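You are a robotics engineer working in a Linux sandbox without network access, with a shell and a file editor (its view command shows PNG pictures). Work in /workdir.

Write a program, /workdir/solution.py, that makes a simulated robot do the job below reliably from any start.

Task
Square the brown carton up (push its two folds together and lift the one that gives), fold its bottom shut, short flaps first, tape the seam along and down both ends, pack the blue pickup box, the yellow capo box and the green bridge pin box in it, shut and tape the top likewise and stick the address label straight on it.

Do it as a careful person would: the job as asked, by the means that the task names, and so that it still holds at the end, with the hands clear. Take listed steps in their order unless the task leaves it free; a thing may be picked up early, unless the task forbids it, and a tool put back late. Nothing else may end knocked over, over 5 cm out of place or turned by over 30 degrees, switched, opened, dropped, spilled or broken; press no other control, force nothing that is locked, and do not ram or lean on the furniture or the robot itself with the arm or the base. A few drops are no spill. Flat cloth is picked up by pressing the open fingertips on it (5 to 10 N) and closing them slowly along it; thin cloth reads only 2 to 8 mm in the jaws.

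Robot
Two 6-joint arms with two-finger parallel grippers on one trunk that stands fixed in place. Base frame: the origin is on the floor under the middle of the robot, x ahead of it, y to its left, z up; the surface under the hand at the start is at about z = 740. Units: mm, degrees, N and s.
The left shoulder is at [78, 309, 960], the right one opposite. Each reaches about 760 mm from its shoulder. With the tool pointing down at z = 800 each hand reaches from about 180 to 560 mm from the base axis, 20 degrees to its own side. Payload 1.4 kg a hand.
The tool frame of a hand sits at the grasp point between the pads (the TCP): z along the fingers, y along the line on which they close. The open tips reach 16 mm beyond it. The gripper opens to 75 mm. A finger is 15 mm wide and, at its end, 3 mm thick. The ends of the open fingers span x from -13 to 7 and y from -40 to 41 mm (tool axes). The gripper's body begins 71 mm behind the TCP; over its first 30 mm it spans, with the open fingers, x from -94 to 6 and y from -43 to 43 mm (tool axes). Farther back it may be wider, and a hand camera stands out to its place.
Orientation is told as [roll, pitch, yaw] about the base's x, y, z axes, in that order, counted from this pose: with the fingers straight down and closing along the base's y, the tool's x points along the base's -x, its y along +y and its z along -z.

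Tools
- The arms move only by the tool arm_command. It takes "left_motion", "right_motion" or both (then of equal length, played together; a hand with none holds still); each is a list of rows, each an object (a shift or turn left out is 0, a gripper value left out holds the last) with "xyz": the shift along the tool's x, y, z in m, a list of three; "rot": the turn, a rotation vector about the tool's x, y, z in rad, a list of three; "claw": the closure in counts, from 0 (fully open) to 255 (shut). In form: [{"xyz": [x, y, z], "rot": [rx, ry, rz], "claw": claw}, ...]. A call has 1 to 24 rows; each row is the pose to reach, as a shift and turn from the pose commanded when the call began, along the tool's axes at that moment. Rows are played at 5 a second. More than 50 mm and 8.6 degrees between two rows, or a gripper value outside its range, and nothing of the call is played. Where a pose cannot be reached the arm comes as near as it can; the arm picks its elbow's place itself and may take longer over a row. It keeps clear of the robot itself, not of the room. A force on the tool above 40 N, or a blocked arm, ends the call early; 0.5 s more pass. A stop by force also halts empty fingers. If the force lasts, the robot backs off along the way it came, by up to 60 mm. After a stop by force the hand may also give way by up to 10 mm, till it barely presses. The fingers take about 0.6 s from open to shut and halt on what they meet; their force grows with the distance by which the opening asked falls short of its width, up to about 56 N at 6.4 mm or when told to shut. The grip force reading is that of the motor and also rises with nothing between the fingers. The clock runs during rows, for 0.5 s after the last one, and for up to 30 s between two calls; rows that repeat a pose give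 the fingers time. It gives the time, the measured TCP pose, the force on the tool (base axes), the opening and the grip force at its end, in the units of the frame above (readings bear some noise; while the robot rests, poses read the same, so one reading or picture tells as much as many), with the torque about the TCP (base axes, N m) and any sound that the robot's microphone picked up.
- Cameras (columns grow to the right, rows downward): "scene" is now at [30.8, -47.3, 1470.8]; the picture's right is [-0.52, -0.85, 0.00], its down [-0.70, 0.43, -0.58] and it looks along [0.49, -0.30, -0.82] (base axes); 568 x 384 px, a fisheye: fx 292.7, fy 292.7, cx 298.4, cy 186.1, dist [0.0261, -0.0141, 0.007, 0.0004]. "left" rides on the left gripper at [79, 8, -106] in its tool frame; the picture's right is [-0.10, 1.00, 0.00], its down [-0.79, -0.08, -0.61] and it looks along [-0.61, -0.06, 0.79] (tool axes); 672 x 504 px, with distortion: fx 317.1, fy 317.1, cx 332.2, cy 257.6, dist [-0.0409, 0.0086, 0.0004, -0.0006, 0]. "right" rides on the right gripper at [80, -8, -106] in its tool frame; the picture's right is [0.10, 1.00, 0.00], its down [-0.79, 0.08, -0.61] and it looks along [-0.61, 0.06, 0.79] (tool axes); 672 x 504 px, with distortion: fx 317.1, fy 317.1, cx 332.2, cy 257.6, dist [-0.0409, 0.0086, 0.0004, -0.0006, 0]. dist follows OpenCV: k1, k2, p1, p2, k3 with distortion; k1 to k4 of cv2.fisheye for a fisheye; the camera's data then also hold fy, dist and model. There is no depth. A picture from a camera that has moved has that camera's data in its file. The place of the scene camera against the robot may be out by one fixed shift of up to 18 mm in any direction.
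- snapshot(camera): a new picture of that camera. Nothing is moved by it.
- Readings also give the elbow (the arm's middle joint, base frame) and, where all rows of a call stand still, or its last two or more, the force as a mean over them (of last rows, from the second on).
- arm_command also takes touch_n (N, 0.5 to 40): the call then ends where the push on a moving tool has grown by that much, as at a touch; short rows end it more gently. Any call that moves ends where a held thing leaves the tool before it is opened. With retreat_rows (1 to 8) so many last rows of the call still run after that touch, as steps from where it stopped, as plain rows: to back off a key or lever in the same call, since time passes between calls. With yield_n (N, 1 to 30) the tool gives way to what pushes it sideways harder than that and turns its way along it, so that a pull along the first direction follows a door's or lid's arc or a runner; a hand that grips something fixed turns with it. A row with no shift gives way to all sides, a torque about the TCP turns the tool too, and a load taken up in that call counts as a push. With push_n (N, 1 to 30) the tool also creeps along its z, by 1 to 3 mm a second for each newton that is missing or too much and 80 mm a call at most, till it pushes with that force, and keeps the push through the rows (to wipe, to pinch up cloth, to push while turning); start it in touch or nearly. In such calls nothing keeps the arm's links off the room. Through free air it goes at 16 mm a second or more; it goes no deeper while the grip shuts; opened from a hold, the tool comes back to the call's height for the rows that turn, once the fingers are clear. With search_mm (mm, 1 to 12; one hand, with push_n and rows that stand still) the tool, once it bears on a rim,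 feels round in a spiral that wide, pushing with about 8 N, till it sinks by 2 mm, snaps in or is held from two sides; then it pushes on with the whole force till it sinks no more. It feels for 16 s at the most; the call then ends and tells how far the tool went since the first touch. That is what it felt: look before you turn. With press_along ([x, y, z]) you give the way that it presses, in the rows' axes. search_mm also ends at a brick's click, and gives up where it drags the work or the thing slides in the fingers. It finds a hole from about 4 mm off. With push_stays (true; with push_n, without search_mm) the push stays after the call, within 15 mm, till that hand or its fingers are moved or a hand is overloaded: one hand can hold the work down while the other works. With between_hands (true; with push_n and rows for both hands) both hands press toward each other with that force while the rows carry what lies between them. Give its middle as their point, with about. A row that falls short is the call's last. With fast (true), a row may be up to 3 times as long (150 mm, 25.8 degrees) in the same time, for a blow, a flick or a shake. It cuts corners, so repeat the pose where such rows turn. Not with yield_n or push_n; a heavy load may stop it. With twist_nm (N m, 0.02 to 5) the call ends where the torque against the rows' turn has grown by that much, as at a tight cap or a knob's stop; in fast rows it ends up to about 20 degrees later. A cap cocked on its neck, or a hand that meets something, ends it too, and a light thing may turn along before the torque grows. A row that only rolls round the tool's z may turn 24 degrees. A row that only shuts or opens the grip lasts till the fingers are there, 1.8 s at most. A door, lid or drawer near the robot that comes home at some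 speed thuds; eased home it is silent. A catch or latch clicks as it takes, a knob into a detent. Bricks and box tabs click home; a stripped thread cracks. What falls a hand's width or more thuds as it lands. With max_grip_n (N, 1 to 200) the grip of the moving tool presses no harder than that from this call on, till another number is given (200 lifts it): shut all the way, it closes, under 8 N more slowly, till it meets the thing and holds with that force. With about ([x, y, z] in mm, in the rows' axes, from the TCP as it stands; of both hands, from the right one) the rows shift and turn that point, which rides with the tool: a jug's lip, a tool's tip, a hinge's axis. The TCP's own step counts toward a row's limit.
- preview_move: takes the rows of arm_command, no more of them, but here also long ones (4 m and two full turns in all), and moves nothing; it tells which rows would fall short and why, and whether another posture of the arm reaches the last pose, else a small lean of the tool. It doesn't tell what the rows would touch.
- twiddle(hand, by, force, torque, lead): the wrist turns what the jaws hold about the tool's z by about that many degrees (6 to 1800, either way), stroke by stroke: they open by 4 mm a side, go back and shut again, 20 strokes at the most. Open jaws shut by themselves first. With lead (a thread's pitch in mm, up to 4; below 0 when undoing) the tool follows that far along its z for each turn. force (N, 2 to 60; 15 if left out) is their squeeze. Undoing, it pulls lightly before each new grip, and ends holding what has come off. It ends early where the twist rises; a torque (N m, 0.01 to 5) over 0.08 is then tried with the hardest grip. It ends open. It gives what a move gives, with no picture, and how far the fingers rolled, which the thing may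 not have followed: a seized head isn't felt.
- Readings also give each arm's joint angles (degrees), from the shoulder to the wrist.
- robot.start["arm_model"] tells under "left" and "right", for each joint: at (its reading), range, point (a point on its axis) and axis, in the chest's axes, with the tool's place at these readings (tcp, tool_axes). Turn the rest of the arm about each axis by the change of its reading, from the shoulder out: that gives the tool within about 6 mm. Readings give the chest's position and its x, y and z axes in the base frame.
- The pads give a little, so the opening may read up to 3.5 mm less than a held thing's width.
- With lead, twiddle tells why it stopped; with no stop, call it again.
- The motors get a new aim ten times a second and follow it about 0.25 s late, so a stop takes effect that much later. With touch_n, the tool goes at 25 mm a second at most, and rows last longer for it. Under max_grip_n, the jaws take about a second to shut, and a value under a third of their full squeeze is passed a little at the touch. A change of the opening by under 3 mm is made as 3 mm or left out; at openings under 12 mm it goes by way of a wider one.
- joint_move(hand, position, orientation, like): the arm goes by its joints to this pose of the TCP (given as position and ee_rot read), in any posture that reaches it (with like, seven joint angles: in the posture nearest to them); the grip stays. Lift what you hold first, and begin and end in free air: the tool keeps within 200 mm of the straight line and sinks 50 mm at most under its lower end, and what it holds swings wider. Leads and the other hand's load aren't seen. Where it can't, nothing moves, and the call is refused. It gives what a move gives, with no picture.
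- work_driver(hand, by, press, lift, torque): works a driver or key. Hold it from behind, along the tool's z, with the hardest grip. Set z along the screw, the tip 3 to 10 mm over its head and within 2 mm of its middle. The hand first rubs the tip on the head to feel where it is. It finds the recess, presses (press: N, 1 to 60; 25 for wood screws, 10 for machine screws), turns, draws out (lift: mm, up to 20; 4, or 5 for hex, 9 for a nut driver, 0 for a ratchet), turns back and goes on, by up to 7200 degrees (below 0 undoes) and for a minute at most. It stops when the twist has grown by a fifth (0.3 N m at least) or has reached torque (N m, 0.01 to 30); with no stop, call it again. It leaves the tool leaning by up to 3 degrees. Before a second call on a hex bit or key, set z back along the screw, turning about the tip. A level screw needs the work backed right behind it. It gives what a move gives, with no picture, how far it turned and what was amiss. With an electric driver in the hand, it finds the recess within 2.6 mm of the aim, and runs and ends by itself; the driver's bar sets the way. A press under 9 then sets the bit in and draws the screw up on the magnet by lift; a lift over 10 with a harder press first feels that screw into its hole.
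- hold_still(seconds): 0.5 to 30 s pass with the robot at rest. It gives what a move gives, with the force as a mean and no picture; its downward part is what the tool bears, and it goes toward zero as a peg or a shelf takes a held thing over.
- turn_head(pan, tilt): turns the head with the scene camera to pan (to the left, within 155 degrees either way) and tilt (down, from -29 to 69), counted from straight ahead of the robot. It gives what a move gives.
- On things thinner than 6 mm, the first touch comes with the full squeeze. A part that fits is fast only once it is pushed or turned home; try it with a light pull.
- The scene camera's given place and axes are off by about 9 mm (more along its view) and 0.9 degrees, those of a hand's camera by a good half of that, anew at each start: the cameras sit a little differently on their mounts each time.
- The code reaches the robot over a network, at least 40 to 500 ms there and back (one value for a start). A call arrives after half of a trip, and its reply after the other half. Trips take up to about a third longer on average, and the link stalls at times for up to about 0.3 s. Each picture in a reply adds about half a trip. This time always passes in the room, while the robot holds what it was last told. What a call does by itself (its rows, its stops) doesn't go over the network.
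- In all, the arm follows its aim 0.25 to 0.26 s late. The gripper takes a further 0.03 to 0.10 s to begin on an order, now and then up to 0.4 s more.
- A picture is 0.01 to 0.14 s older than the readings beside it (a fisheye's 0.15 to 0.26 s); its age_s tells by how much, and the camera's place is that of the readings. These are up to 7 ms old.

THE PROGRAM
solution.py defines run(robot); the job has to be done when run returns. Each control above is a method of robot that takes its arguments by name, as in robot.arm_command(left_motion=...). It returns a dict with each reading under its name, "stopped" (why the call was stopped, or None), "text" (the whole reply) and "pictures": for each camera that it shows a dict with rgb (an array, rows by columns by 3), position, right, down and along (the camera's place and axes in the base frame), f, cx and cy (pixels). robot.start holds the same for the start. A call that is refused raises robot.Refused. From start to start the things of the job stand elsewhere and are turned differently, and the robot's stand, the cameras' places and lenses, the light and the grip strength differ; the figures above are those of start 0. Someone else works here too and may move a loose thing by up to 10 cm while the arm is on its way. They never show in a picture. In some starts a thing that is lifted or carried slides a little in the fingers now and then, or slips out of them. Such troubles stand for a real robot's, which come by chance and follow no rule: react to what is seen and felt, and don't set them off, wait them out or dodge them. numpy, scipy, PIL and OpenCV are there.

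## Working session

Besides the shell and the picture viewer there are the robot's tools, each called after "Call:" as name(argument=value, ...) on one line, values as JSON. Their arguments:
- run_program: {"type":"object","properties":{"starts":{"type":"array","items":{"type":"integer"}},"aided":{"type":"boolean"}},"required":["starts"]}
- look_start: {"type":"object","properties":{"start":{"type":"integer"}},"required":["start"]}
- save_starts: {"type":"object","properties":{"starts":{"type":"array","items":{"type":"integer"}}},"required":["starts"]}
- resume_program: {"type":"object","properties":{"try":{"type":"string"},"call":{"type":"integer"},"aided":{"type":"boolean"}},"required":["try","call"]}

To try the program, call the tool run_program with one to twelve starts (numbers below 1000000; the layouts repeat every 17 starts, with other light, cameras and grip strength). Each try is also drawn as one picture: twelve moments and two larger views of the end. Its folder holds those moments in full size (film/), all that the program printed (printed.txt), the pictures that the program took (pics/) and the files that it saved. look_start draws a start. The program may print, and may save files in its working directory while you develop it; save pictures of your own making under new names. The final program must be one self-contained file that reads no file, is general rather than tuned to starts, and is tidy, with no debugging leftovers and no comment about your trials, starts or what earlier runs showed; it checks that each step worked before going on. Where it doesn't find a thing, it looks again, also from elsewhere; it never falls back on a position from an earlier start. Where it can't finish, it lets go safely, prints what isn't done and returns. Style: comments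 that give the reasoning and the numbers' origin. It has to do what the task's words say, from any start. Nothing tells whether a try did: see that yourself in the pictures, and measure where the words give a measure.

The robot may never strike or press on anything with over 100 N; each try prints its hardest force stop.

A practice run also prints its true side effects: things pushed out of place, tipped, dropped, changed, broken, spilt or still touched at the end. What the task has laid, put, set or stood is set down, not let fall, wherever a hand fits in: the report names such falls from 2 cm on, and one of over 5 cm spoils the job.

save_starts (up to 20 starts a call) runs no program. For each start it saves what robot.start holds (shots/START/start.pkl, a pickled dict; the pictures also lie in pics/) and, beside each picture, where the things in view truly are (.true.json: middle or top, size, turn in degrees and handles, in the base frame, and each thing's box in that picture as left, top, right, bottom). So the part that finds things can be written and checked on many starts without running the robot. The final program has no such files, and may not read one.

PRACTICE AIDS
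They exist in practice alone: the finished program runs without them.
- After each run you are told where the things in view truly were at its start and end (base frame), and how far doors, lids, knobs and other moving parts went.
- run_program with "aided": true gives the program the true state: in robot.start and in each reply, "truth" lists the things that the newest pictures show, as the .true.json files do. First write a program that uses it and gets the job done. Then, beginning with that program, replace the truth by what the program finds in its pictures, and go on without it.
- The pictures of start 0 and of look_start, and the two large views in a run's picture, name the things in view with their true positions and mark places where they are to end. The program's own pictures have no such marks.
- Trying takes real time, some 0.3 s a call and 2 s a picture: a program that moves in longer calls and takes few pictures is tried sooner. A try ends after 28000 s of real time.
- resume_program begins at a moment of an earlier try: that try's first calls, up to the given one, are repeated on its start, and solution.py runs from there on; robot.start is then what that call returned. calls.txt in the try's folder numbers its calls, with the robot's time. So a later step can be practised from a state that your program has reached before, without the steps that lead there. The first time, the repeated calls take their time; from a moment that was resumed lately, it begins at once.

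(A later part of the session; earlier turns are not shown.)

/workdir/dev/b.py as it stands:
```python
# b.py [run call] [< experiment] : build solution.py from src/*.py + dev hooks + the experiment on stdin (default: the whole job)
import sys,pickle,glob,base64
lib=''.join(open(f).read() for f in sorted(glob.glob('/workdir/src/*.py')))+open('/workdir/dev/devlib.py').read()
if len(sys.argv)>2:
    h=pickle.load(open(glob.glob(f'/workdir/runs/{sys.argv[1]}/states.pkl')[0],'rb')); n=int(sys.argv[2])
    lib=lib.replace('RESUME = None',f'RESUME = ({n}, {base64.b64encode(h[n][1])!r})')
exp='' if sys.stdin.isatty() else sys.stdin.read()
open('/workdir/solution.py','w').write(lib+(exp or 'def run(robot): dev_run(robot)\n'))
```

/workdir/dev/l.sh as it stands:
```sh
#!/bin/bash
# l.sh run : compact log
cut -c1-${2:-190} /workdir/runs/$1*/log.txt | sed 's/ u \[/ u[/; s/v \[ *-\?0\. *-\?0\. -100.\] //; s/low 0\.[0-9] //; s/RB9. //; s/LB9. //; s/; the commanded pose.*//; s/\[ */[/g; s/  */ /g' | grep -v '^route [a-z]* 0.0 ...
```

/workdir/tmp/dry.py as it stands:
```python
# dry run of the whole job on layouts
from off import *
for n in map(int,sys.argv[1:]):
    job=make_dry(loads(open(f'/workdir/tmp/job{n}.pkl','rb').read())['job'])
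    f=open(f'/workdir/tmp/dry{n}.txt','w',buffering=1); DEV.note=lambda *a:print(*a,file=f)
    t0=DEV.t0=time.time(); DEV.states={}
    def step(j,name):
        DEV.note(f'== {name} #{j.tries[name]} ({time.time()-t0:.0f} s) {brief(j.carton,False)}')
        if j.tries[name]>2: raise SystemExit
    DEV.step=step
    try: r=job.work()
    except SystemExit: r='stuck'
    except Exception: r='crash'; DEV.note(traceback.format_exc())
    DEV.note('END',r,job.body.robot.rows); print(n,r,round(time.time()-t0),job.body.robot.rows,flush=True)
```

```bash
cd /workdir; rm -f .gitignore; export OMP_NUM_THREADS=1 OPENBLAS_NUM_THREADS=1; (timeout 560 dev/py tmp/dry.py 0 1 2 3 4 5 6 7 > tmp/d0.txt 2>&1 & timeout 560 dev/py tmp/dry.py 8 9 10 12 13 14 15 16 > tmp/d1.txt 2>&1; wait); cat tmp/d0.txt tmp/d1.txt; grep -h -B2 TROUBLE tmp/dry*.txt | cut -c1-200 | head -120
```

```text
0 None 23 3360
the right arm cannot reach; letting go and looking again
the right arm cannot reach; letting go and looking again
1 stuck 20 1857
2 None 22 3433
3 None 25 3437
no way to fold a short flap; letting go and looking again
no way to fold a short flap; letting go and looking again
4 stuck 7 575
5 None 27 3466
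6 None 21 3362
no way to fold a short flap; letting go and looking again
no way to fold a short flap; letting go and looking again
7 stuck 8 596
no way to slide the carton; letting go and looking again
no way to slide the carton; letting go and looking again
8 stuck 3 218
the left arm cannot reach; letting go and looking again
9 None 32 3426
no way to fold a short flap; letting go and looking again
no way to fold a short flap; letting go and looking again
10 stuck 4 510
12 None 22 3402
the left arm cannot reach; letting go and looking again
13 None 29 3467
no free way for the right arm; letting go and looking again
14 None 27 3316
no way to take the label; letting go and looking again
no way to take the label; letting go and looking again
15 stuck 20 3024
16 None 21 3328
route right 0.0 26 [13 13] 
dry unreachable [(25, 27, array([414.9,  83.6, 822.6]), array([  53.,   54.,   63.,   58.,   98., -121.]))]
0 TROUBLE the right arm cannot reach
--
route right 0.0 26 [13 13] 
dry unreachable [(25, 27, array([414.9,  83.6, 822.6]), array([  53.,   54.,   63.,   58.,   98., -121.]))]
0 TROUBLE the right arm cannot reach
--
route right 0.0 11 [13 13] 
choose fold a short flap -0.52 [35, 8, 90] station 4/8 room 28 q[47 50 48 52 78 -1] gap -6 to 19 [369 -215 954] by [-6 -33 -82 14] other0 11 other1 18
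0 TROUBLE no way to fold a short flap
--
route right 0.0 11 [13 13] 
choose fold a short flap -0.52 [35, 8, 90] station 4/8 room 28 q[47 50 48 52 78 -1] gap -6 to 19 [369 -215 954] by [-6 -33 -82 14] other0 11 other1 18
0 TROUBLE no way to fold a short flap
--
route left 0.0 12 [13 13] 
dry unreachable [(17, 20, array([ 410.9, -146.8,  845.4]), array([ 57.,  59., 118., -90.,  90., -87.]))]
0 TROUBLE the left arm cannot reach
--
route left 0.0 15 [13 13] 
route right -23.8 12 [-44.  13.] [-26, -16, -8, -5, -4, 3, 11, 31, 50, 69, 87, 104]
0 TROUBLE no free way for the right arm
--
== stick the label on #1 (20 s) [415 -215 792] y-59 r90 sq89 
choose take the label -1.05 [12, 1] station 2/5 room -11 q[48 61 79 -10 162 129] gap -10 to 14 [358 -119 792] by [-44 0 -140 34]
0 TROUBLE no way to take the label
== stick the label on #2 (20 s) [415 -215 792] y-59 r90 sq89 
choose take the label -1.05 [12, 1] station 2/5 room -11 q[48 61 79 -10 162 129] gap -10 to 14 [358 -119 792] by [-44 0 -140 34]
0 TROUBLE no way to take the label
--
route right 0.0 10 [13 13] 
choose fold a short flap -1.69 [35, 4, 70] station 6/8 room 27 q[50 54 47 47 83 -8] gap -14 to 23 [490 -185 954] by [-82 33 -82 14] other0 43 other1 -3
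0 TROUBLE no way to fold a short flap
--
route right 0.0 10 [13 13] 
choose fold a short flap -1.69 [35, 4, 70] station 6/8 room 27 q[50 54 47 47 83 -8] gap -14 to 23 [490 -185 954] by [-82 33 -82 14] other0 43 other1 -3
0 TROUBLE no way to fold a short flap
--
route right 0.0 11 [13 13] 
choose fold a short flap -1.67 [35, 18, 70] station 7/8 room 22 q[50 59 42 53 95 -7] gap -7 to 18 [431 -91 865] by [7 26 -45 0] other0 21 other1 -14
0 TROUBLE no way to fold a short flap
--
route right 0.0 11 [13 13] 
choose fold a short flap -1.67 [35, 18, 70] station 7/8 room 22 q[50 59 42 53 95 -7] gap -7 to 18 [431 -91 865] by [7 26 -45 0] other0 21 other1 -14
0 TROUBLE no way to fold a short flap
--
choose stand the carton up 1.0 [30, -40] 
choose slide the carton -0.81 [40, 15, 0] station 5/6 room 17 q[34 77 37 35 63 55] gap -8 to 6 [583 29 776] by [-82 33 -82 14]
0 TROUBLE no way to slide the carton
--
choose stand the carton up 1.0 [30, -40] 
choose slide the carton -0.81 [40, 15, 0] station 5/6 room 17 q[34 77 37 35 63 55] gap -8 to 6 [583 29 776] by [-82 33 -82 14]
0 TROUBLE no way to slide the carton
--
route left 0.0 12 [13 13] 
dry unreachable [(16, 20, array([ 386.3, -146.7,  848.7]), array([ 58.,  57., 122., -90.,  86., -84.])), (19, 20, array([ 386.1, -146.7,  845.4]), array([ 58.,  59., 121., -92.,  87., -87.]))]
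0 TROUBLE the left arm cannot reach
```

```bash
cd /workdir; mkdir -p bak; cp -r src bak/src_087; python3 dev/b.py < /dev/null
```

```text
(no output)
```

Call:
run_program(starts=[11,0,2], aided=true)

```text
start 11: the program ran to its end; ended at 600 s after 313 calls; force stops 0; side effects: none; picture: runs/087_start11/film.png
truly, at the start (base frame, mm): brown carton middle [386.0, -157.0, 742.0], turned -86.0 degrees; blue pickup box middle [261.0, 81.0, 758.0], turned 111.0 degrees; brown carton inside top [342.0, -160.0, 818.0], turned -86.0 degrees; yellow capo box middle [411.0, 72.0, 754.0], turned 136.0 degrees; green bridge pin box middle [453.0, 190.0, 753.0], turned 128.0 degrees; address label middle [584.0, 97.0, 815.0], turned -85.0 degrees; knurled brass nut middle [256.0, 400.0, 756.0], turned -90.0 degrees; chrome dome knob middle [310.0, 410.0, 749.0], turned -90.0 degrees; knurled brass nut middle [256.0, 350.0, 756.0], turned -90.0 degrees; new potentiometer middle [363.0, 417.0, 758.0], turned -90.0 degrees; chrome dome knob middle [310.0, 350.0, 749.0], turned -90.0 degrees; nut rail middle [256.0, 350.0, 747.0], turned -90.0 degrees; brown carton left bottom flap middle [299.0, -128.0, 748.0], turned to 0.0 degrees (shut 90.0, open 0.0); brown carton front bottom flap middle [298.0, -163.0, 742.0], turned to 0.0 degrees (shut 90.0, open 0.0); new potentiometer middle [363.0, 349.0, 758.0], turned -90.0 degrees; knurled brass nut middle [256.0, 300.0, 756.0], turned -90.0 degrees
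truly, at the end (base frame, mm): brown carton middle [342.0, -253.0, 866.0], turned -78.0 degrees; blue pickup box middle [261.0, 81.0, 758.0], turned 111.0 degrees; brown carton inside top [417.0, -237.0, 911.0], turned -78.0 degrees; yellow capo box middle [411.0, 72.0, 754.0], turned 136.0 degrees; green bridge pin box middle [453.0, 190.0, 753.0], turned 128.0 degrees; address label middle [584.0, 97.0, 815.0], turned -85.0 degrees; brown carton front bottom flap middle [343.0, -253.0, 955.0], turned to 1.5 degrees (shut 90.0, open 0.0); brown carton right bottom flap middle [430.0, -308.0, 915.0], turned to 86.8 degrees (shut 90.0, open 0.0); brown carton right wall middle [439.0, -345.0, 866.0], turned to 91.6 degrees (shut 90.0, open 0.0); brown carton back bottom flap middle [495.0, -217.0, 955.0], turned to -5.8 degrees (shut 90.0, open 0.0); brown carton left bottom flap middle [403.0, -163.0, 912.0], turned to 92.4 degrees (shut 90.0, open 0.0); brown carton right top flap middle [439.0, -345.0, 782.0], turned to -0.0 degrees (shut 90.0, open 0.0); brown carton front top flap middle [342.0, -253.0, 778.0], turned to 0.4 degrees (shut 90.0, open 0.0); brown carton back wall middle [491.0, -218.0, 866.0], turned to 88.4 degrees (shut 90.0, open 0.0); knurled brass nut middle [256.0, 300.0, 756.0], turned -90.0 degrees; red tape gun middle [420.0, -524.0, 769.0], turned 2.0 degrees
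truly, parts that move: brown carton left bottom flap turns from 90 (shut) to 0 (open) degrees: 0 at the start, -1.5 to 158.9 on the way, 92.4 at the end; brown carton front bottom flap turns from 90 (shut) to 0 (open) degrees: 0 at the start, -2.9 to 1.6 on the way, 1.5 at the end; brown carton back bottom flap turns from 90 (shut) to 0 (open) degrees: 0 at the start, -14.5 to 0 on the way, -5.8 at the end; brown carton left wall turns from 90 (shut) to 0 (open) degrees: 2 at the start, 2 to 135 on the way, 91.6 at the end; brown carton left top flap turns from 90 (shut) to 0 (open) degrees: 0 at the start, 0 to 3.6 on the way, 1 at the end; brown carton front top flap turns from 90 (shut) to 0 (open) degrees: 0 at the start, -5.7 to 1.2 on the way, 0.4 at the end; brown carton back wall turns from 90 (shut) to 0 (open) degrees: 178 at the start, 45 to 178 on the way, 88.4 at the end; brown carton back top flap turns from 90 (shut) to 0 (open) degrees: 0 at the start, -0.9 to 2.2 on the way, 0.8 at the end
END fold the right bottom flap

start 0: the program ran to its end; ended at 232 s after 131 calls; force stops 0; side effects: none; picture: runs/087_start0/film.png
truly, at the start (base frame, mm): brown carton middle [316.0, -141.0, 742.0], turned -73.0 degrees; blue pickup box middle [301.0, 97.0, 758.0], turned 33.0 degrees; brown carton inside top [274.0, -154.0, 818.0], turned -73.0 degrees; yellow capo box middle [437.0, 114.0, 754.0], turned 108.0 degrees; green bridge pin box middle [465.0, 1.0, 753.0], turned -165.0 degrees; address label middle [571.0, 99.0, 815.0], turned -75.0 degrees; knurled brass nut middle [256.0, 350.0, 756.0], turned -90.0 degrees; chrome dome knob middle [310.0, 360.0, 749.0], turned -90.0 degrees; brown carton left wall middle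 [306.0, -107.0, 748.0], turned to 2.0 degrees (shut 90.0, open 0.0); brown carton left bottom flap middle [225.0, -132.0, 748.0], turned to 0.0 degrees (shut 90.0, open 0.0); brown carton front bottom flap middle [232.0, -167.0, 742.0], turned to 0.0 degrees (shut 90.0, open 0.0); new potentiometer middle [363.0, 367.0, 758.0], turned -90.0 degrees; knurled brass nut middle [256.0, 300.0, 756.0], turned -90.0 degrees; chrome dome knob middle [310.0, 300.0, 749.0], turned -90.0 degrees; brown carton back wall middle [361.0, -284.0, 751.0], turned to 178.0 degrees (shut 90.0, open 0.0); brown carton left top flap middle [387.0, -82.0, 748.0], turned to 0.0 degrees (shut 90.0, open 0.0)
truly, at the end (base frame, mm): brown carton middle [289.0, -82.0, 742.0], turned -72.0 degrees; blue pickup box middle [301.0, 97.0, 758.0], turned 33.0 degrees; brown carton inside top [246.0, -96.0, 818.0], turned -72.0 degrees; yellow capo box middle [437.0, 114.0, 754.0], turned 108.0 degrees; green bridge pin box middle [465.0, 1.0, 753.0], turned -165.0 degrees; address label middle [571.0, 99.0, 815.0], turned -75.0 degrees; knurled brass nut middle [256.0, 250.0, 756.0], turned -90.0 degrees; brown carton back bottom flap middle [250.0, -252.0, 751.0], turned to 0.1 degrees (shut 90.0, open 0.0); brown carton right wall middle [345.0, -259.0, 744.0], turned to 2.0 degrees (shut 90.0, open 0.0); chrome dome knob middle [310.0, 240.0, 749.0], turned -90.0 degrees; knurled brass nut middle [256.0, 300.0, 756.0], turned -90.0 degrees; brown carton back wall middle [335.0, -225.0, 751.0], turned to 178.0 degrees (shut 90.0, open 0.0); new potentiometer middle [363.0, 231.0, 758.0], turned -90.0 degrees; nut rail middle [256.0, 300.0, 747.0], turned -90.0 degrees; chrome dome knob middle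 [310.0, 300.0, 749.0], turned -90.0 degrees; knurled brass nut middle [256.0, 350.0, 756.0], turned -90.0 degrees
truly, parts that move: brown carton left wall turns from 90 (shut) to 0 (open) degrees: 2 at the start, 2 to 2 on the way, 2 at the end; brown carton left bottom flap turns from 90 (shut) to 0 (open) degrees: 0 at the start, 0 to 0 on the way, 0 at the end; brown carton front bottom flap turns from 90 (shut) to 0 (open) degrees: 0 at the start, 0 to 0 on the way, 0 at the end; brown carton back wall turns from 90 (shut) to 0 (open) degrees: 178 at the start, 178 to 178 on the way, 178 at the end; brown carton left top flap turns from 90 (shut) to 0 (open) degrees: 0 at the start, 0 to 0 on the way, 0 at the end; brown carton back bottom flap turns from 90 (shut) to 0 (open) degrees: 0 at the start, 0 to 0.1 on the way, 0.1 at the end; brown carton front top flap turns from 90 (shut) to 0 (open) degrees: 0 at the start, 0 to 0.1 on the way, 0 at the end; brown carton back top flap turns from 90 (shut) to 0 (open) degrees: 0 at the start, 0 to 0.1 on the way, 0.1 at the end
an arm fell short; letting go and looking again
no way to hold the left fold; letting go and looking again
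no way to hold the left fold; letting go and looking again
END square the carton up

start 2: the program ran to its end; ended at 370 s after 218 calls; force stops 0; side effects: none; picture: runs/087_start2/film.png
truly, at the start (base frame, mm): brown carton middle [414.0, -90.0, 742.0], turned -88.0 degrees; blue pickup box middle [367.0, 196.0, 758.0], turned -94.0 degrees; brown carton inside top [370.0, -91.0, 818.0], turned -88.0 degrees; yellow capo box middle [480.0, 97.0, 754.0], turned -87.0 degrees; green bridge pin box middle [575.0, 79.0, 753.0], turned -49.0 degrees; address label middle [700.0, 174.0, 815.0], turned -105.0 degrees; brown carton front bottom flap middle [325.0, -92.0, 742.0], turned to 0.0 degrees (shut 90.0, open 0.0); brown carton left bottom flap middle [328.0, -57.0, 748.0], turned to 0.0 degrees (shut 90.0, open 0.0); knurled brass nut middle [356.0, 350.0, 756.0], turned -90.0 degrees; brown carton back bottom flap middle [329.0, -242.0, 751.0], turned to 0.0 degrees (shut 90.0, open 0.0); chrome dome knob middle [410.0, 340.0, 749.0], turned -90.0 degrees; brown carton left wall middle [413.0, -54.0, 748.0], turned to 2.0 degrees (shut 90.0, open 0.0); new potentiometer middle [463.0, 331.0, 758.0], turned -90.0 degrees; brown carton back wall middle [418.0, -239.0, 751.0], turned to 178.0 degrees (shut 90.0, open 0.0); knurled brass nut middle [356.0, 400.0, 756.0], turned -90.0 degrees; nut rail middle [356.0, 400.0, 747.0], turned -90.0 degrees
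truly, at the end (base frame, mm): brown carton middle [344.0, -223.0, 866.0], turned -77.0 degrees; blue pickup box middle [367.0, 196.0, 758.0], turned -94.0 degrees; brown carton inside top [418.0, -205.0, 911.0], turned -77.0 degrees; yellow capo box middle [480.0, 97.0, 754.0], turned -87.0 degrees; green bridge pin box middle [575.0, 79.0, 753.0], turned -49.0 degrees; address label middle [700.0, 174.0, 815.0], turned -105.0 degrees; brown carton front bottom flap middle [343.0, -223.0, 955.0], turned to -1.4 degrees (shut 90.0, open 0.0); brown carton right bottom flap middle [438.0, -281.0, 922.0], turned to 76.4 degrees (shut 90.0, open 0.0); brown carton right wall middle [445.0, -318.0, 866.0], turned to 86.7 degrees (shut 90.0, open 0.0); brown carton right top flap middle [445.0, -318.0, 782.0], turned to -0.0 degrees (shut 90.0, open 0.0); brown carton back bottom flap middle [498.0, -195.0, 955.0], turned to -5.5 degrees (shut 90.0, open 0.0); brown carton front top flap middle [343.0, -223.0, 778.0], turned to -0.5 degrees (shut 90.0, open 0.0); brown carton left bottom flap middle [394.0, -100.0, 951.0], turned to 0.0 degrees (shut 90.0, open 0.0); brown carton back wall middle [495.0, -195.0, 866.0], turned to 93.3 degrees (shut 90.0, open 0.0); brown carton left wall middle [394.0, -100.0, 866.0], turned to 86.7 degrees (shut 90.0, open 0.0); red tape gun middle [508.0, -407.0, 769.0], turned -3.0 degrees
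truly, parts that move: brown carton front bottom flap turns from 90 (shut) to 0 (open) degrees: 0 at the start, -2.9 to 0.2 on the way, -1.4 at the end; brown carton left bottom flap turns from 90 (shut) to 0 (open) degrees: 0 at the start, 0 to 0 on the way, 0 at the end; brown carton back bottom flap turns from 90 (shut) to 0 (open) degrees: 0 at the start, -15.4 to 0 on the way, -5.5 at the end; brown carton left wall turns from 90 (shut) to 0 (open) degrees: 2 at the start, 2 to 135 on the way, 86.7 at the end; brown carton back wall turns from 90 (shut) to 0 (open) degrees: 178 at the start, 45 to 178 on the way, 93.3 at the end; brown carton left top flap turns from 90 (shut) to 0 (open) degrees: 0 at the start, 0 to 0 on the way, 0 at the end; brown carton front top flap turns from 90 (shut) to 0 (open) degrees: 0 at the start, -5.1 to 4.4 on the way, -0.5 at the end; brown carton back top flap turns from 90 (shut) to 0 (open) degrees: 0 at the start, 0 to 3.5 on the way, 0.6 at the end
END fold the right bottom flap
```

```bash
cd /workdir; dev/l.sh 087_start11 | grep -v '^box\|^gun\|^label\|^carton'
```

```text
calib [-0.3, 0.11, 0.14, 1.54, -0.43, -1.91, 3.87, -5.35, -4.22, -0.96, -1.63, -3.43, -0.52, 0.06, 0.13, -0.04, 0.03, 0.14, 2.18, 1.05, -1.41, 5.98, -2.09, -4.81, -1.27, -3.55, 0.05, -0.14, 
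leaflet [35.3 -1.6 1.1] 0.69
survey dz -4.0 front 188.0 border 205.0 leaflet [653 -213 874] gun [557 -573 770] label [580 92 816] ['blue pickup box', 'yellow capo box', 'green bridge pin box']
gauge [-3.3 -4.6 0.5] -0.31 res [0.7 0.7 1.9]
 48 watch [388 -235 748] y-86 r0 sq2 | err [1 1 2] [0 0 0] sq0 
== 48 square the carton up #1 (89 s)
choose hold the left fold 0.83 [0, 43] 
choose lead the right fold 0.93 [0] 
recheck 0.96 [-1.8 -2. -0.1]
 53 close [386 -237 748] y-86 r0 sq3 | err [-1 -1 2] [0 0 1] sq1 
28 -16.7
 74 watch [389 -248 817] y-86 r0 sq83 BT-3 | err [1 1 -1] [0 0 0] sq-0 
== 74 stand the carton up #1 (118 s)
choose stand the carton up 1.0 [30, -20] 
choose slide the carton 1.0 [32, 15, 0] 
choose slide the carton 1.0 [40, 0, 1] 
recheck 0.86 [-1.3 -1.9 2.4]
 79 close [388 -250 820] y-85 r0 sq85 BB-4 BT-3 | err [0 -1 1] [0 0 1] sq1 
 93 watch [414 -228 817] y-110 r0 sq79 BB-3 | err [1 2 0] [0 0 0] sq0 
== 93 stand the carton up #2 (137 s)
choose stand the carton up 1.0 [30, -20] 
recheck 0.81 [0.9 -2.3 1.3]
 96 close [414 -230 819] y-110 r0 sq79 RB-4 | err [2 0 1] [0 0 0] sq1 
seize flap 2.8 51.7
 111 watch [418 -193 867] y-77 r270 sq74 BB-5 | err [1 1 0] [0 0 0] sq-0 
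== 111 fold the right bottom flap #1 (157 s)
choose hold a flap 1.0 [55, 70] 
recheck 0.91 [-0.1 -1. 1.1]
 114 close [418 -194 868] y-77 r270 sq74 BB-5 | err [1 0 1] [0 0 0] sq-0 
seize flap 2.4 52.1
choose fold a short flap 0.61 [15, 4, 90] 
recheck 0.94 [-1.6 0.8 -0.4]
 122 close [416 -193 867] y-76 r270 sq75 BB-3 | err [-1 1 0] [0 0 0] sq0 
 130 push l err [11 3 -1] F [-2 1 1] r err [-37 -14 2] F [4 1 -9]
 131 push l err [12 3 0] F [-2 0 1] r err [-35 -12 6] F [4 2 -10]
 132 push l err [12 5 -2] F [-3 5 1] r err [-6 7 43] F [9 -4 -27]
 133 push r err [6 0 0] F [-1 0 0]
 141 watch [431 -173 867] y-74 r270 sq87 RB55 BB-8 | err [2 -1 0] [0 0 0] sq0 
== 141 fold the right bottom flap #2 (192 s)
choose hold a flap 1.0 [45, 70] 
recheck 0.87 [-0.7 1.5 2.1]
 144 close [430 -172 869] y-74 r270 sq86 RB55 BB-7 | err [1 1 2] [0 0 0] sq-0 
seize flap 2.4 51.8
choose fold a short flap 0.57 [15, 4, 90] 
recheck 0.94 [4.9 -3. 2. ]
 158 close [420 -208 867] y-77 r270 sq86 FB-4 RB53 BB-5 | err [1 1 0] [0 1 1] sq-0 
 162 push l err [6 -3 5] F [-1 1 0] r err [-21 -6 -11] F [2 0 -2]
 163 push l err [6 -3 6] F [-1 1 0] r err [-19 -4 -9] F [1 0 -2]
 164 push l err [5 -3 5] F [-2 6 -1] r err [-1 -3 0] F [1 -3 -3]
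 165 push r err [0 0 -3] F [0 0 1]
 173 watch [423 -204 867] y-76 r270 sq86 RB74 BB-8 | err [1 1 1] [0 0 0] sq-0 
== 173 fold the left bottom flap #1 (229 s)
choose hold a flap 0.59 [90, 88] 
recheck 0.85 [-1. 0.2 -1.4]
 176 close [423 -204 865] y-76 r270 sq85 RB74 BB-8 | err [0 1 -1] [0 0 0] sq-1 
seize flap 2.4 52.3
choose fold a short flap 0.26 [35, 0, 90] station 4/8 room 37 q[50 45 57 44 76 0] gap 3 to 25 [403 -128 913] by [7 3 16 0] other0 16 other1 8
recheck 0.92 [-1.5 -1.7 3.8]
 186 close [421 -206 869] y-76 r270 sq86 RB76 BB-7 | err [0 0 3] [0 0 0] sq-0 
 191 push l err [-10 6 -15] F [0 1 -3] r err [1 -1 -2] F [-1 0 2]
 192 push l err [-5 14 -15] F [0 0 -3] r err [0 0 -2] F [0 -2 0]
 193 push l err [-2 13 -16] F [-1 3 0] r err [-1 -2 -2] F [0 -5 2]
 194 push l err [0 -2 -1] F [0 0 0]
 203 watch [414 -247 866] y-79 r270 sq87 RB35 BB-7 LB83 | err [1 0 0] [0 0 0] sq-0 TRUE RB74
== 203 fold the right bottom flap #3 (265 s)
choose hold a flap 1.0 [45, 70] 
recheck 0.73 [0.7 -0. -0. ]
 206 close [415 -247 866] y-79 r270 sq87 RB33 BB-6 LB81 | err [2 0 0] [0 0 0] sq-0 TRUE RB74
seize flap 2.4 52.7
choose fold a short flap 0.76 [5, 4, 90] 
recheck 0.89 [-4.3 -7.5 -0.5]
 214 close [411 -212 865] y-78 r270 sq87 RB32 BB-3 LB81 | err [1 -1 -3] [1 0 1] sq0 TRUE RB74
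 217 push l err [4 -2 2] F [-1 2 0] r err [-18 -2 -13] F [1 0 -1]
 218 push l err [1 -1 1] F [-1 1 0] r err [-15 -2 -12] F [0 0 -1]
 219 push l err [2 3 0] F [-1 5 -1] r err [-2 -8 -1] F [1 -3 -1]
 220 push r err [0 0 -1] F [0 0 0]
 228 watch [414 -205 867] y-78 r270 sq87 BB-9 LB-14 | err [0 0 1] [0 0 0] sq-0 TRUE LB86
== 228 fold the left bottom flap #2 (301 s)
choose hold a flap 0.52 [90, 88] 
recheck 0.81 [-0.7 0.6 -1.9]
 231 close [413 -204 865] y-78 r270 sq86 BB-8 LB-11 | err [0 1 -1] [0 0 0] sq-1 TRUE LB86
seize flap 2.4 52.5
choose fold a short flap 0.18 [35, 0, 90] station 4/8 room 39 q[50 44 59 44 75 -1] gap 3 to 25 [396 -128 912] by [7 3 16 0] other0 15 other1 5
recheck 0.76 [-1.1 -0.9 4.3]
 237 close [412 -205 869] y-78 r270 sq87 BB-7 LB-14 | err [0 0 3] [0 0 0] sq-0 TRUE LB86
 243 push l err [-9 12 -24] F [0 2 -1] r err [1 1 -1] F [0 -1 0]
 244 push l err [-8 17 -24] F [0 1 -1] r err [-1 0 0] F [0 -2 0]
 245 push l err [0 13 -10] F [-1 3 -1] r err [-1 -2 0] F [1 -5 2]
 246 push l err [-1 -2 -1] F [0 0 1]
 255 watch [415 -247 867] y-79 r270 sq87 RB36 BB-7 LB-15 | err [1 0 1] [0 0 0] sq-0 TRUE RB85 LB90
== 255 fold the right bottom flap #4 (336 s)
choose hold a flap 1.0 [45, 70] 
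recheck 0.73 [-0. -0.1 0.1]
 258 close [415 -247 867] y-79 r270 sq88 RB39 BB-7 LB-20 | err [1 -1 1] [0 0 0] sq0 TRUE RB85 LB90
seize flap 2.4 52.0
choose fold a short flap 0.55 [15, 4, 90] 
recheck 0.77 [-3.9 -4.8 3. ]
 270 close [411 -210 868] y-78 r270 sq88 RB38 BB-5 LB-21 | err [0 0 0] [1 0 0] sq1 TRUE RB84 LB90
 278 push l err [4 -1 2] F [0 0 -1] r err [-12 -4 -14] F [1 0 0]
 279 push l err [4 -1 3] F [0 -1 -1] r err [-10 -3 -12] F [0 0 0]
 280 push l err [4 1 1] F [0 4 -2] r err [0 -8 -2] F [1 -2 -2]
 281 push r err [1 0 -2] F [0 0 1]
 289 watch [416 -205 867] y-78 r270 sq87 BB-8 LB-15 | err [1 0 1] [0 0 0] sq-0 TRUE LB90
== 289 fold the left bottom flap #3 (373 s)
choose hold a flap 0.42 [90, 88] 
recheck 0.8 [-1.6 0.6 -2.2]
 292 close [414 -205 865] y-78 r270 sq87 BB-8 LB-11 | err [-1 1 -1] [0 0 0] sq-1 TRUE LB90
seize flap 2.4 52.0
choose fold a short flap -0.13 [35, 0, 90] station 4/8 room 39 q[50 44 59 44 75 -1] gap 3 to 19 [339 -217 953] by [-6 -33 -82 14] other0 14 other1 4
recheck 0.75 [-1.8 -1.1 4.3]
 298 close [412 -206 869] y-78 r270 sq87 FB3 BB-7 LB-13 | err [0 0 3] [0 0 0] sq-0 TRUE LB90
 301 push l err [-8 13 -23] F [0 1 -1] r err [-1 2 -1] F [0 -2 -1]
 302 push l err [-10 19 -24] F [0 0 -1] r err [-2 -1 -1] F [0 -2 1]
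 303 push l err [0 13 -13] F [-1 3 -1] r err [-2 -2 0] F [1 -5 1]
 304 push l err [1 1 -6] F [0 0 0]
 313 watch [413 -240 866] y-79 r270 sq91 FB3 RB36 BB-7 LB39 | err [1 0 0] [0 0 0] sq-0 TRUE RB87 LB92
END fold the right bottom flap 313 406 clock 598.8
```

```bash
cd /workdir; dev/l.sh 087_start0 | grep -v '^box\|^gun\|^label\|^carton' | tail -n +3; dev/l.sh 087_start2 | grep -v '^box\|^gun\|^label\|^carton' | tail -n +3
```

```text
survey dz -0.0 front 193.0 border 155.0 leaflet [636 -210 873] gun [622 -633 770] label [572 93 815] ['blue pickup box', 'yellow capo box', 'green bridge pin box']
gauge [1.2 -4.7 0.6] -0.47 res [0.8 1.3 1.7]
 48 watch [338 -216 749] y-73 r0 sq2 | err [-1 0 3] [0 0 0] sq0 
== 48 square the carton up #1 (90 s)
choose hold the left fold 0.59 [0, 31] 
choose lead the right fold 0.93 [0] 
recheck 0.92 [0.6 -1.9 -2.8]
 53 close [339 -218 746] y-73 r0 sq2 | err [0 -2 0] [0 0 0] sq0 
60 TEXT ["left hand out of reach, approached as far as the arm can: row 5 (row 5: the arm would meet the robot's body; short by 4.0 mm and 0.0 degrees)"]
60 TROUBLE an arm fell short
pinned left [0.1 -2.3 7.6] [0.2 -0. -0. ]
pinned right [-2.5 2.6 3.5] [0.2 0.1 -0.1]
 78 watch [338 -218 748] y-73 r0 sq2 | err [-1 -1 2] [0 0 0] sq0 
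== 78 square the carton up #2 (110 s)
choose hold the left fold 0.89 [42, 37] 
choose lead the right fold 0.93 [42] 
recheck 0.94 [1.4 0.2 -2.3]
 83 close [340 -218 746] y-73 r0 sq2 | err [1 -1 0] [0 0 0] sq0 
28 -130.8
 107 watch [313 -159 748] y-73 r0 sq3 | err [0 -1 2] [0 0 0] sq1 
== 107 square the carton up #3 (135 s)
choose hold the left fold -1.49 [25, 37] station 2/3 room 41 q[35 42 134 -42 55 53] gap -13 to 3 [303 92 759] by [-6 33 -82 14]
107 TROUBLE no way to hold the left fold
 119 watch [312 -159 749] y-73 r0 sq3 | err [-1 -1 2] [0 0 0] sq1 
== 119 square the carton up #4 (146 s)
choose hold the left fold -1.46 [25, 37] station 2/3 room 40 q[35 42 135 -43 55 53] gap -12 to 3 [303 91 758] by [-6 33 -82 14]
119 TROUBLE no way to hold the left fold
 131 watch [311 -159 748] y-73 r0 sq3 | err [-1 -1 2] [0 0 0] sq1 
END square the carton up 131 155 clock 232.3
survey dz -4.3 front 298.0 border 255.0 leaflet [777 -171 872] gun [649 -468 771] label [706 168 814] ['blue pickup box', 'yellow capo box', 'green bridge pin box']
gauge [6.8 -4.7 0.3] -0.58 res [0.7 0.9 2.3]
 48 watch [423 -168 748] y-88 r0 sq2 | err [2 1 1] [0 0 1] sq0 
== 48 square the carton up #1 (88 s)
choose hold the left fold 0.89 [0, 43] 
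choose lead the right fold 0.52 [0] 
recheck 0.89 [-5.3 -1.9 0.3]
 53 close [418 -170 748] y-89 r0 sq2 | err [-4 -1 2] [0 0 0] sq0 
28 -15.9
 74 watch [426 -181 819] y-91 r0 sq84 BB-4 | err [1 0 1] [0 0 0] sq0 
== 74 stand the carton up #1 (114 s)
choose stand the carton up 0.92 [30, -20] 
recheck 0.74 [-0.2 -0.9 -1.9]
 77 close [426 -182 817] y-91 r0 sq84 BB-4 BT-3 | err [0 -1 -1] [0 0 0] sq0 
seize flap 2.7 50.9
 90 watch [421 -191 867] y-76 r270 sq73 BB-4 BT-3 | err [3 -2 0] [0 0 0] sq1 
== 90 fold the right bottom flap #1 (131 s)
choose hold a flap 1.0 [55, 70] 
recheck 0.87 [-0.2 -0.3 1.6]
 93 close [421 -191 868] y-76 r270 sq73 BB-4 BT-3 | err [3 -2 2] [0 0 0] sq-0 
seize flap 2.6 50.6
choose fold a short flap 0.42 [15, 4, 90] 
recheck 0.85 [-1.3 1.5 -0.3]
 104 close [419 -189 868] y-77 r270 sq73 BB-4 BT-3 | err [0 -1 2] [0 0 0] sq0 
 112 push l err [13 5 -3] F [-3 1 2] r err [-37 -10 -2] F [4 1 -7]
 113 push l err [13 4 -3] F [-2 0 2] r err [-32 -9 7] F [4 1 -10]
 114 push l err [14 6 -4] F [-4 5 1] r err [-3 12 46] F [8 -5 -27]
 115 push r err [4 -1 0] F [-1 0 0]
 123 watch [433 -167 867] y-74 r270 sq87 RB51 BB-8 BT-3 | err [2 -1 1] [0 0 0] sq0 
== 123 fold the right bottom flap #2 (167 s)
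choose hold a flap 1.0 [45, 70] 
recheck 0.89 [0.2 0.9 1.5]
 126 close [433 -166 868] y-74 r270 sq86 RB52 BB-7 BT-3 | err [2 -1 2] [0 0 0] sq-0 
seize flap 2.6 51.3
choose fold a short flap 0.57 [5, 4, 90] 
recheck 0.87 [2.6 0.1 1.5]
 137 close [418 -205 867] y-78 r270 sq86 RB50 BB-5 BT-3 | err [2 -1 0] [0 0 0] sq-0 
 141 push l err [9 3 3] F [-1 0 0] r err [-26 -4 -4] F [3 0 -7]
 142 push l err [10 3 3] F [-1 -1 0] r err [-24 -3 -3] F [3 0 -7]
 143 push l err [9 4 2] F [-2 4 -1] r err [5 1 4] F [1 -5 -6]
 144 push r err [2 4 1] F [0 -1 -1]
 152 watch [426 -203 867] y-77 r270 sq87 RB34 BB-7 BT-3 | err [2 -1 1] [0 0 0] sq0 TRUE RB74
== 152 fold the right bottom flap #3 (198 s)
choose hold a flap 1.0 [45, 70] 
recheck 0.85 [-0.4 2.4 1.8]
 155 close [425 -200 869] y-77 r270 sq87 RB32 BB-6 BT-3 | err [2 1 3] [0 0 0] sq1 TRUE RB74
seize flap 2.6 51.0
choose fold a short flap 0.6 [5, 4, 90] 
recheck 0.87 [2.1 -0.4 -1.3]
 166 close [427 -201 868] y-77 r270 sq86 RB33 BB-7 BT-3 | err [1 0 1] [0 0 0] sq0 TRUE RB74
 174 push l err [0 -4 5] F [0 2 0] r err [-9 30 -21] F [0 -6 3]
 175 push l err [-1 -3 4] F [0 0 0] r err [-10 31 -20] F [0 -6 3]
 176 push l err [0 -3 3] F [-1 6 0] r err [2 40 -1] F [2 -11 -3]
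 177 push r err [2 33 -6] F [0 -7 3]
 185 watch [422 -212 868] y-78 r270 sq87 RB34 BB-9 BT-3 | err [1 -2 1] [0 0 0] sq0 TRUE RB74
== 185 fold the right bottom flap #4 (229 s)
choose hold a flap 1.0 [45, 70] 
recheck 0.83 [0.4 2.8 1.4]
 188 close [422 -209 869] y-78 r270 sq87 RB32 BB-7 BT-3 | err [2 1 3] [0 0 0] sq0 TRUE RB74
seize flap 2.6 50.9
choose fold a short flap 0.61 [5, 4, 90] 
recheck 0.84 [3.3 0.1 -1.6]
 199 close [425 -209 867] y-77 r270 sq86 RB33 BB-6 BT-3 | err [2 0 1] [0 0 0] sq-0 TRUE RB74
 207 push l err [6 -2 3] F [-1 1 1] r err [-16 -1 -11] F [2 0 -2]
 208 push l err [6 -3 3] F [-1 1 1] r err [-14 -1 -7] F [1 0 -3]
 209 push l err [6 -1 2] F [-2 6 0] r err [8 -1 4] F [0 -4 -3]
 210 push r err [2 1 0] F [0 0 0]
 218 watch [425 -214 867] y-77 r270 sq87 RB35 BB-8 BT-3 | err [1 -1 1] [0 0 0] sq0 TRUE RB76
END fold the right bottom flap 218 262 clock 370.1
```

View /workdir/runs/087_start0/film.png

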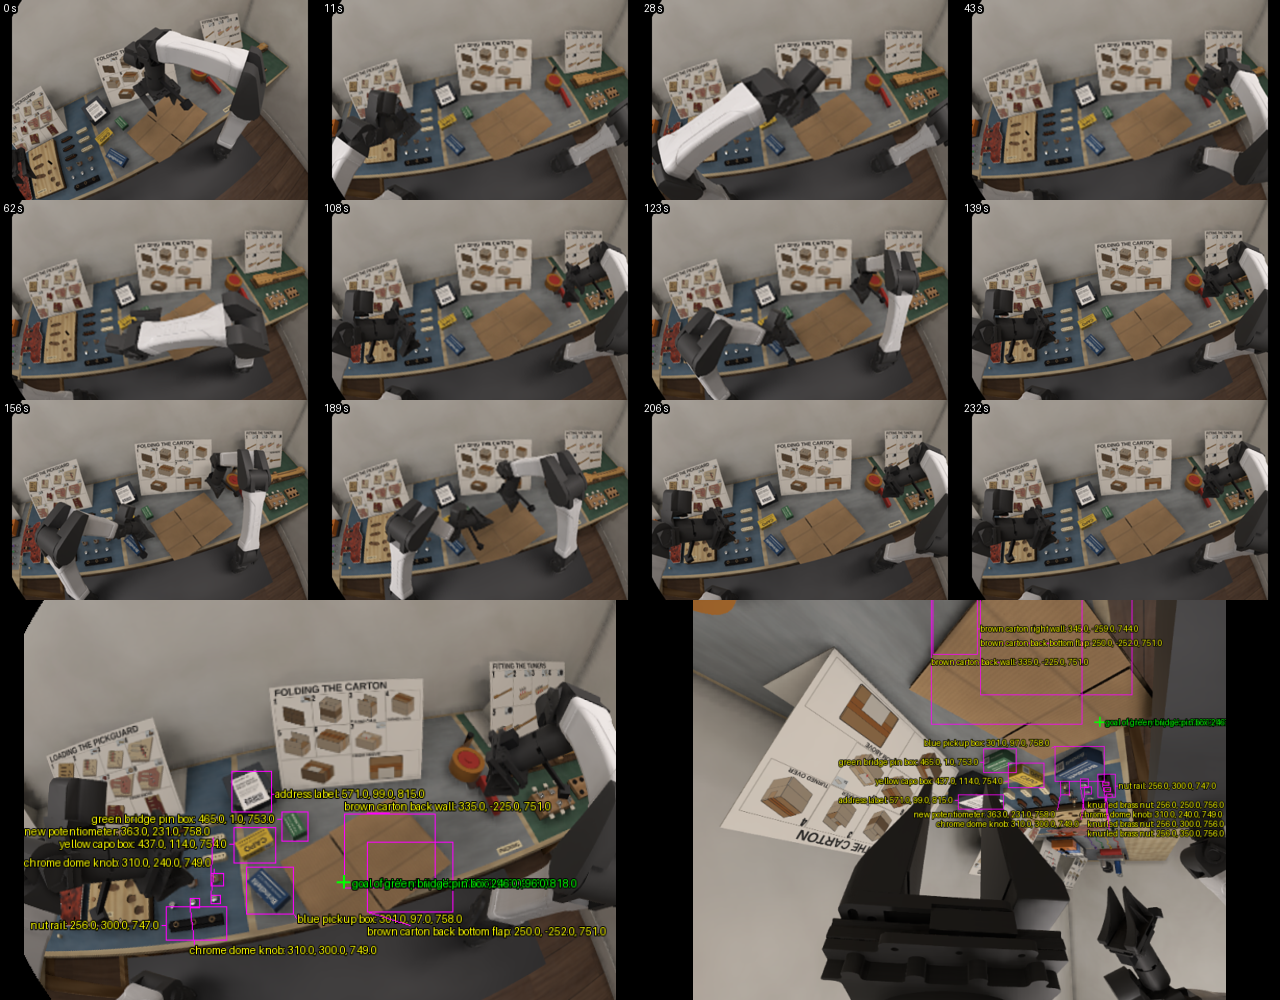

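```bash
cd /workdir; sed -n 78,100p runs/087_start0/calls.txt | cut -c1-260; cat dev/mont.py; ls runs/087_start11/v02*
```

```text
78 149.0 s arm_command
79 153.7 s arm_command
80 156.3 s arm_command
81 156.4 s snapshot
82 156.6 s snapshot
83 156.7 s snapshot
84 157.8 s arm_command
85 158.8 s arm_command
86 159.8 s arm_command
87 160.8 s arm_command
88 161.8 s arm_command
89 162.8 s arm_command
90 164.4 s arm_command
91 165.5 s arm_command
92 166.5 s arm_command
93 167.5 s arm_command
94 168.5 s arm_command
95 169.4 s arm_command
96 170.9 s arm_command
97 173.7 s arm_command
98 178.1 s arm_command
99 183.6 s arm_command
100 189.0 s arm_command
import sys,cv2,numpy as np,os
# mont.py out cols scale files... (suffix :r rotates by 180)
out,cols,sc=sys.argv[1],int(sys.argv[2]),float(sys.argv[3]); ims=[]
for f in sys.argv[4:]:
    rot=f.endswith(':r'); f=f[:-2] if rot else f
    im=cv2.imread(f)
    if rot: im=im[::-1,::-1].copy()
    im=cv2.resize(im,None,fx=sc,fy=sc,interpolation=cv2.INTER_CUBIC if sc>1 else cv2.INTER_AREA)
    cv2.putText(im,os.path.basename(f)[:-4],(4,16),0,.5,(0,255,255),1); ims.append(im)
H=max(i.shape[0] for i in ims); W=max(i.shape[1] for i in ims)
ims=[cv2.copyMakeBorder(i,0,H-i.shape[0],0,W-i.shape[1],0) for i in ims]
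while len(ims)%cols: ims.append(np.zeros_like(ims[0]))
cv2.imwrite(out,np.vstack([np.hstack(ims[i:i+cols]) for i in range(0,len(ims),cols)]))
runs/087_start11/v0201s.jpg
runs/087_start11/v0202l.jpg
runs/087_start11/v0203r.jpg
runs/087_start11/v0205s.jpg
runs/087_start11/v0206l.jpg
runs/087_start11/v0213s.jpg
runs/087_start11/v0214r.jpg
runs/087_start11/v0226s.jpg
runs/087_start11/v0227l.jpg
runs/087_start11/v0228r.jpg
runs/087_start11/v0230s.jpg
runs/087_start11/v0231r.jpg
runs/087_start11/v0236s.jpg
runs/087_start11/v0237l.jpg
runs/087_start11/v0253s.jpg
runs/087_start11/v0254l.jpg
runs/087_start11/v0255r.jpg
runs/087_start11/v0257s.jpg
runs/087_start11/v0258l.jpg
runs/087_start11/v0269s.jpg
runs/087_start11/v0270r.jpg
runs/087_start11/v0287s.jpg
runs/087_start11/v0288l.jpg
runs/087_start11/v0289r.jpg
runs/087_start11/v0291s.jpg
runs/087_start11/v0292r.jpg
runs/087_start11/v0297s.jpg
runs/087_start11/v0298l.jpg
```

```bash
cd /workdir; cd runs/087_start11; python3 ../../dev/mont.py /workdir/tmp/m.jpg 3 0.8 v0201s.jpg v0202l.jpg v0203r.jpg v0253s.jpg v0254l.jpg v0255r.jpg
```

```text
(no output)
```

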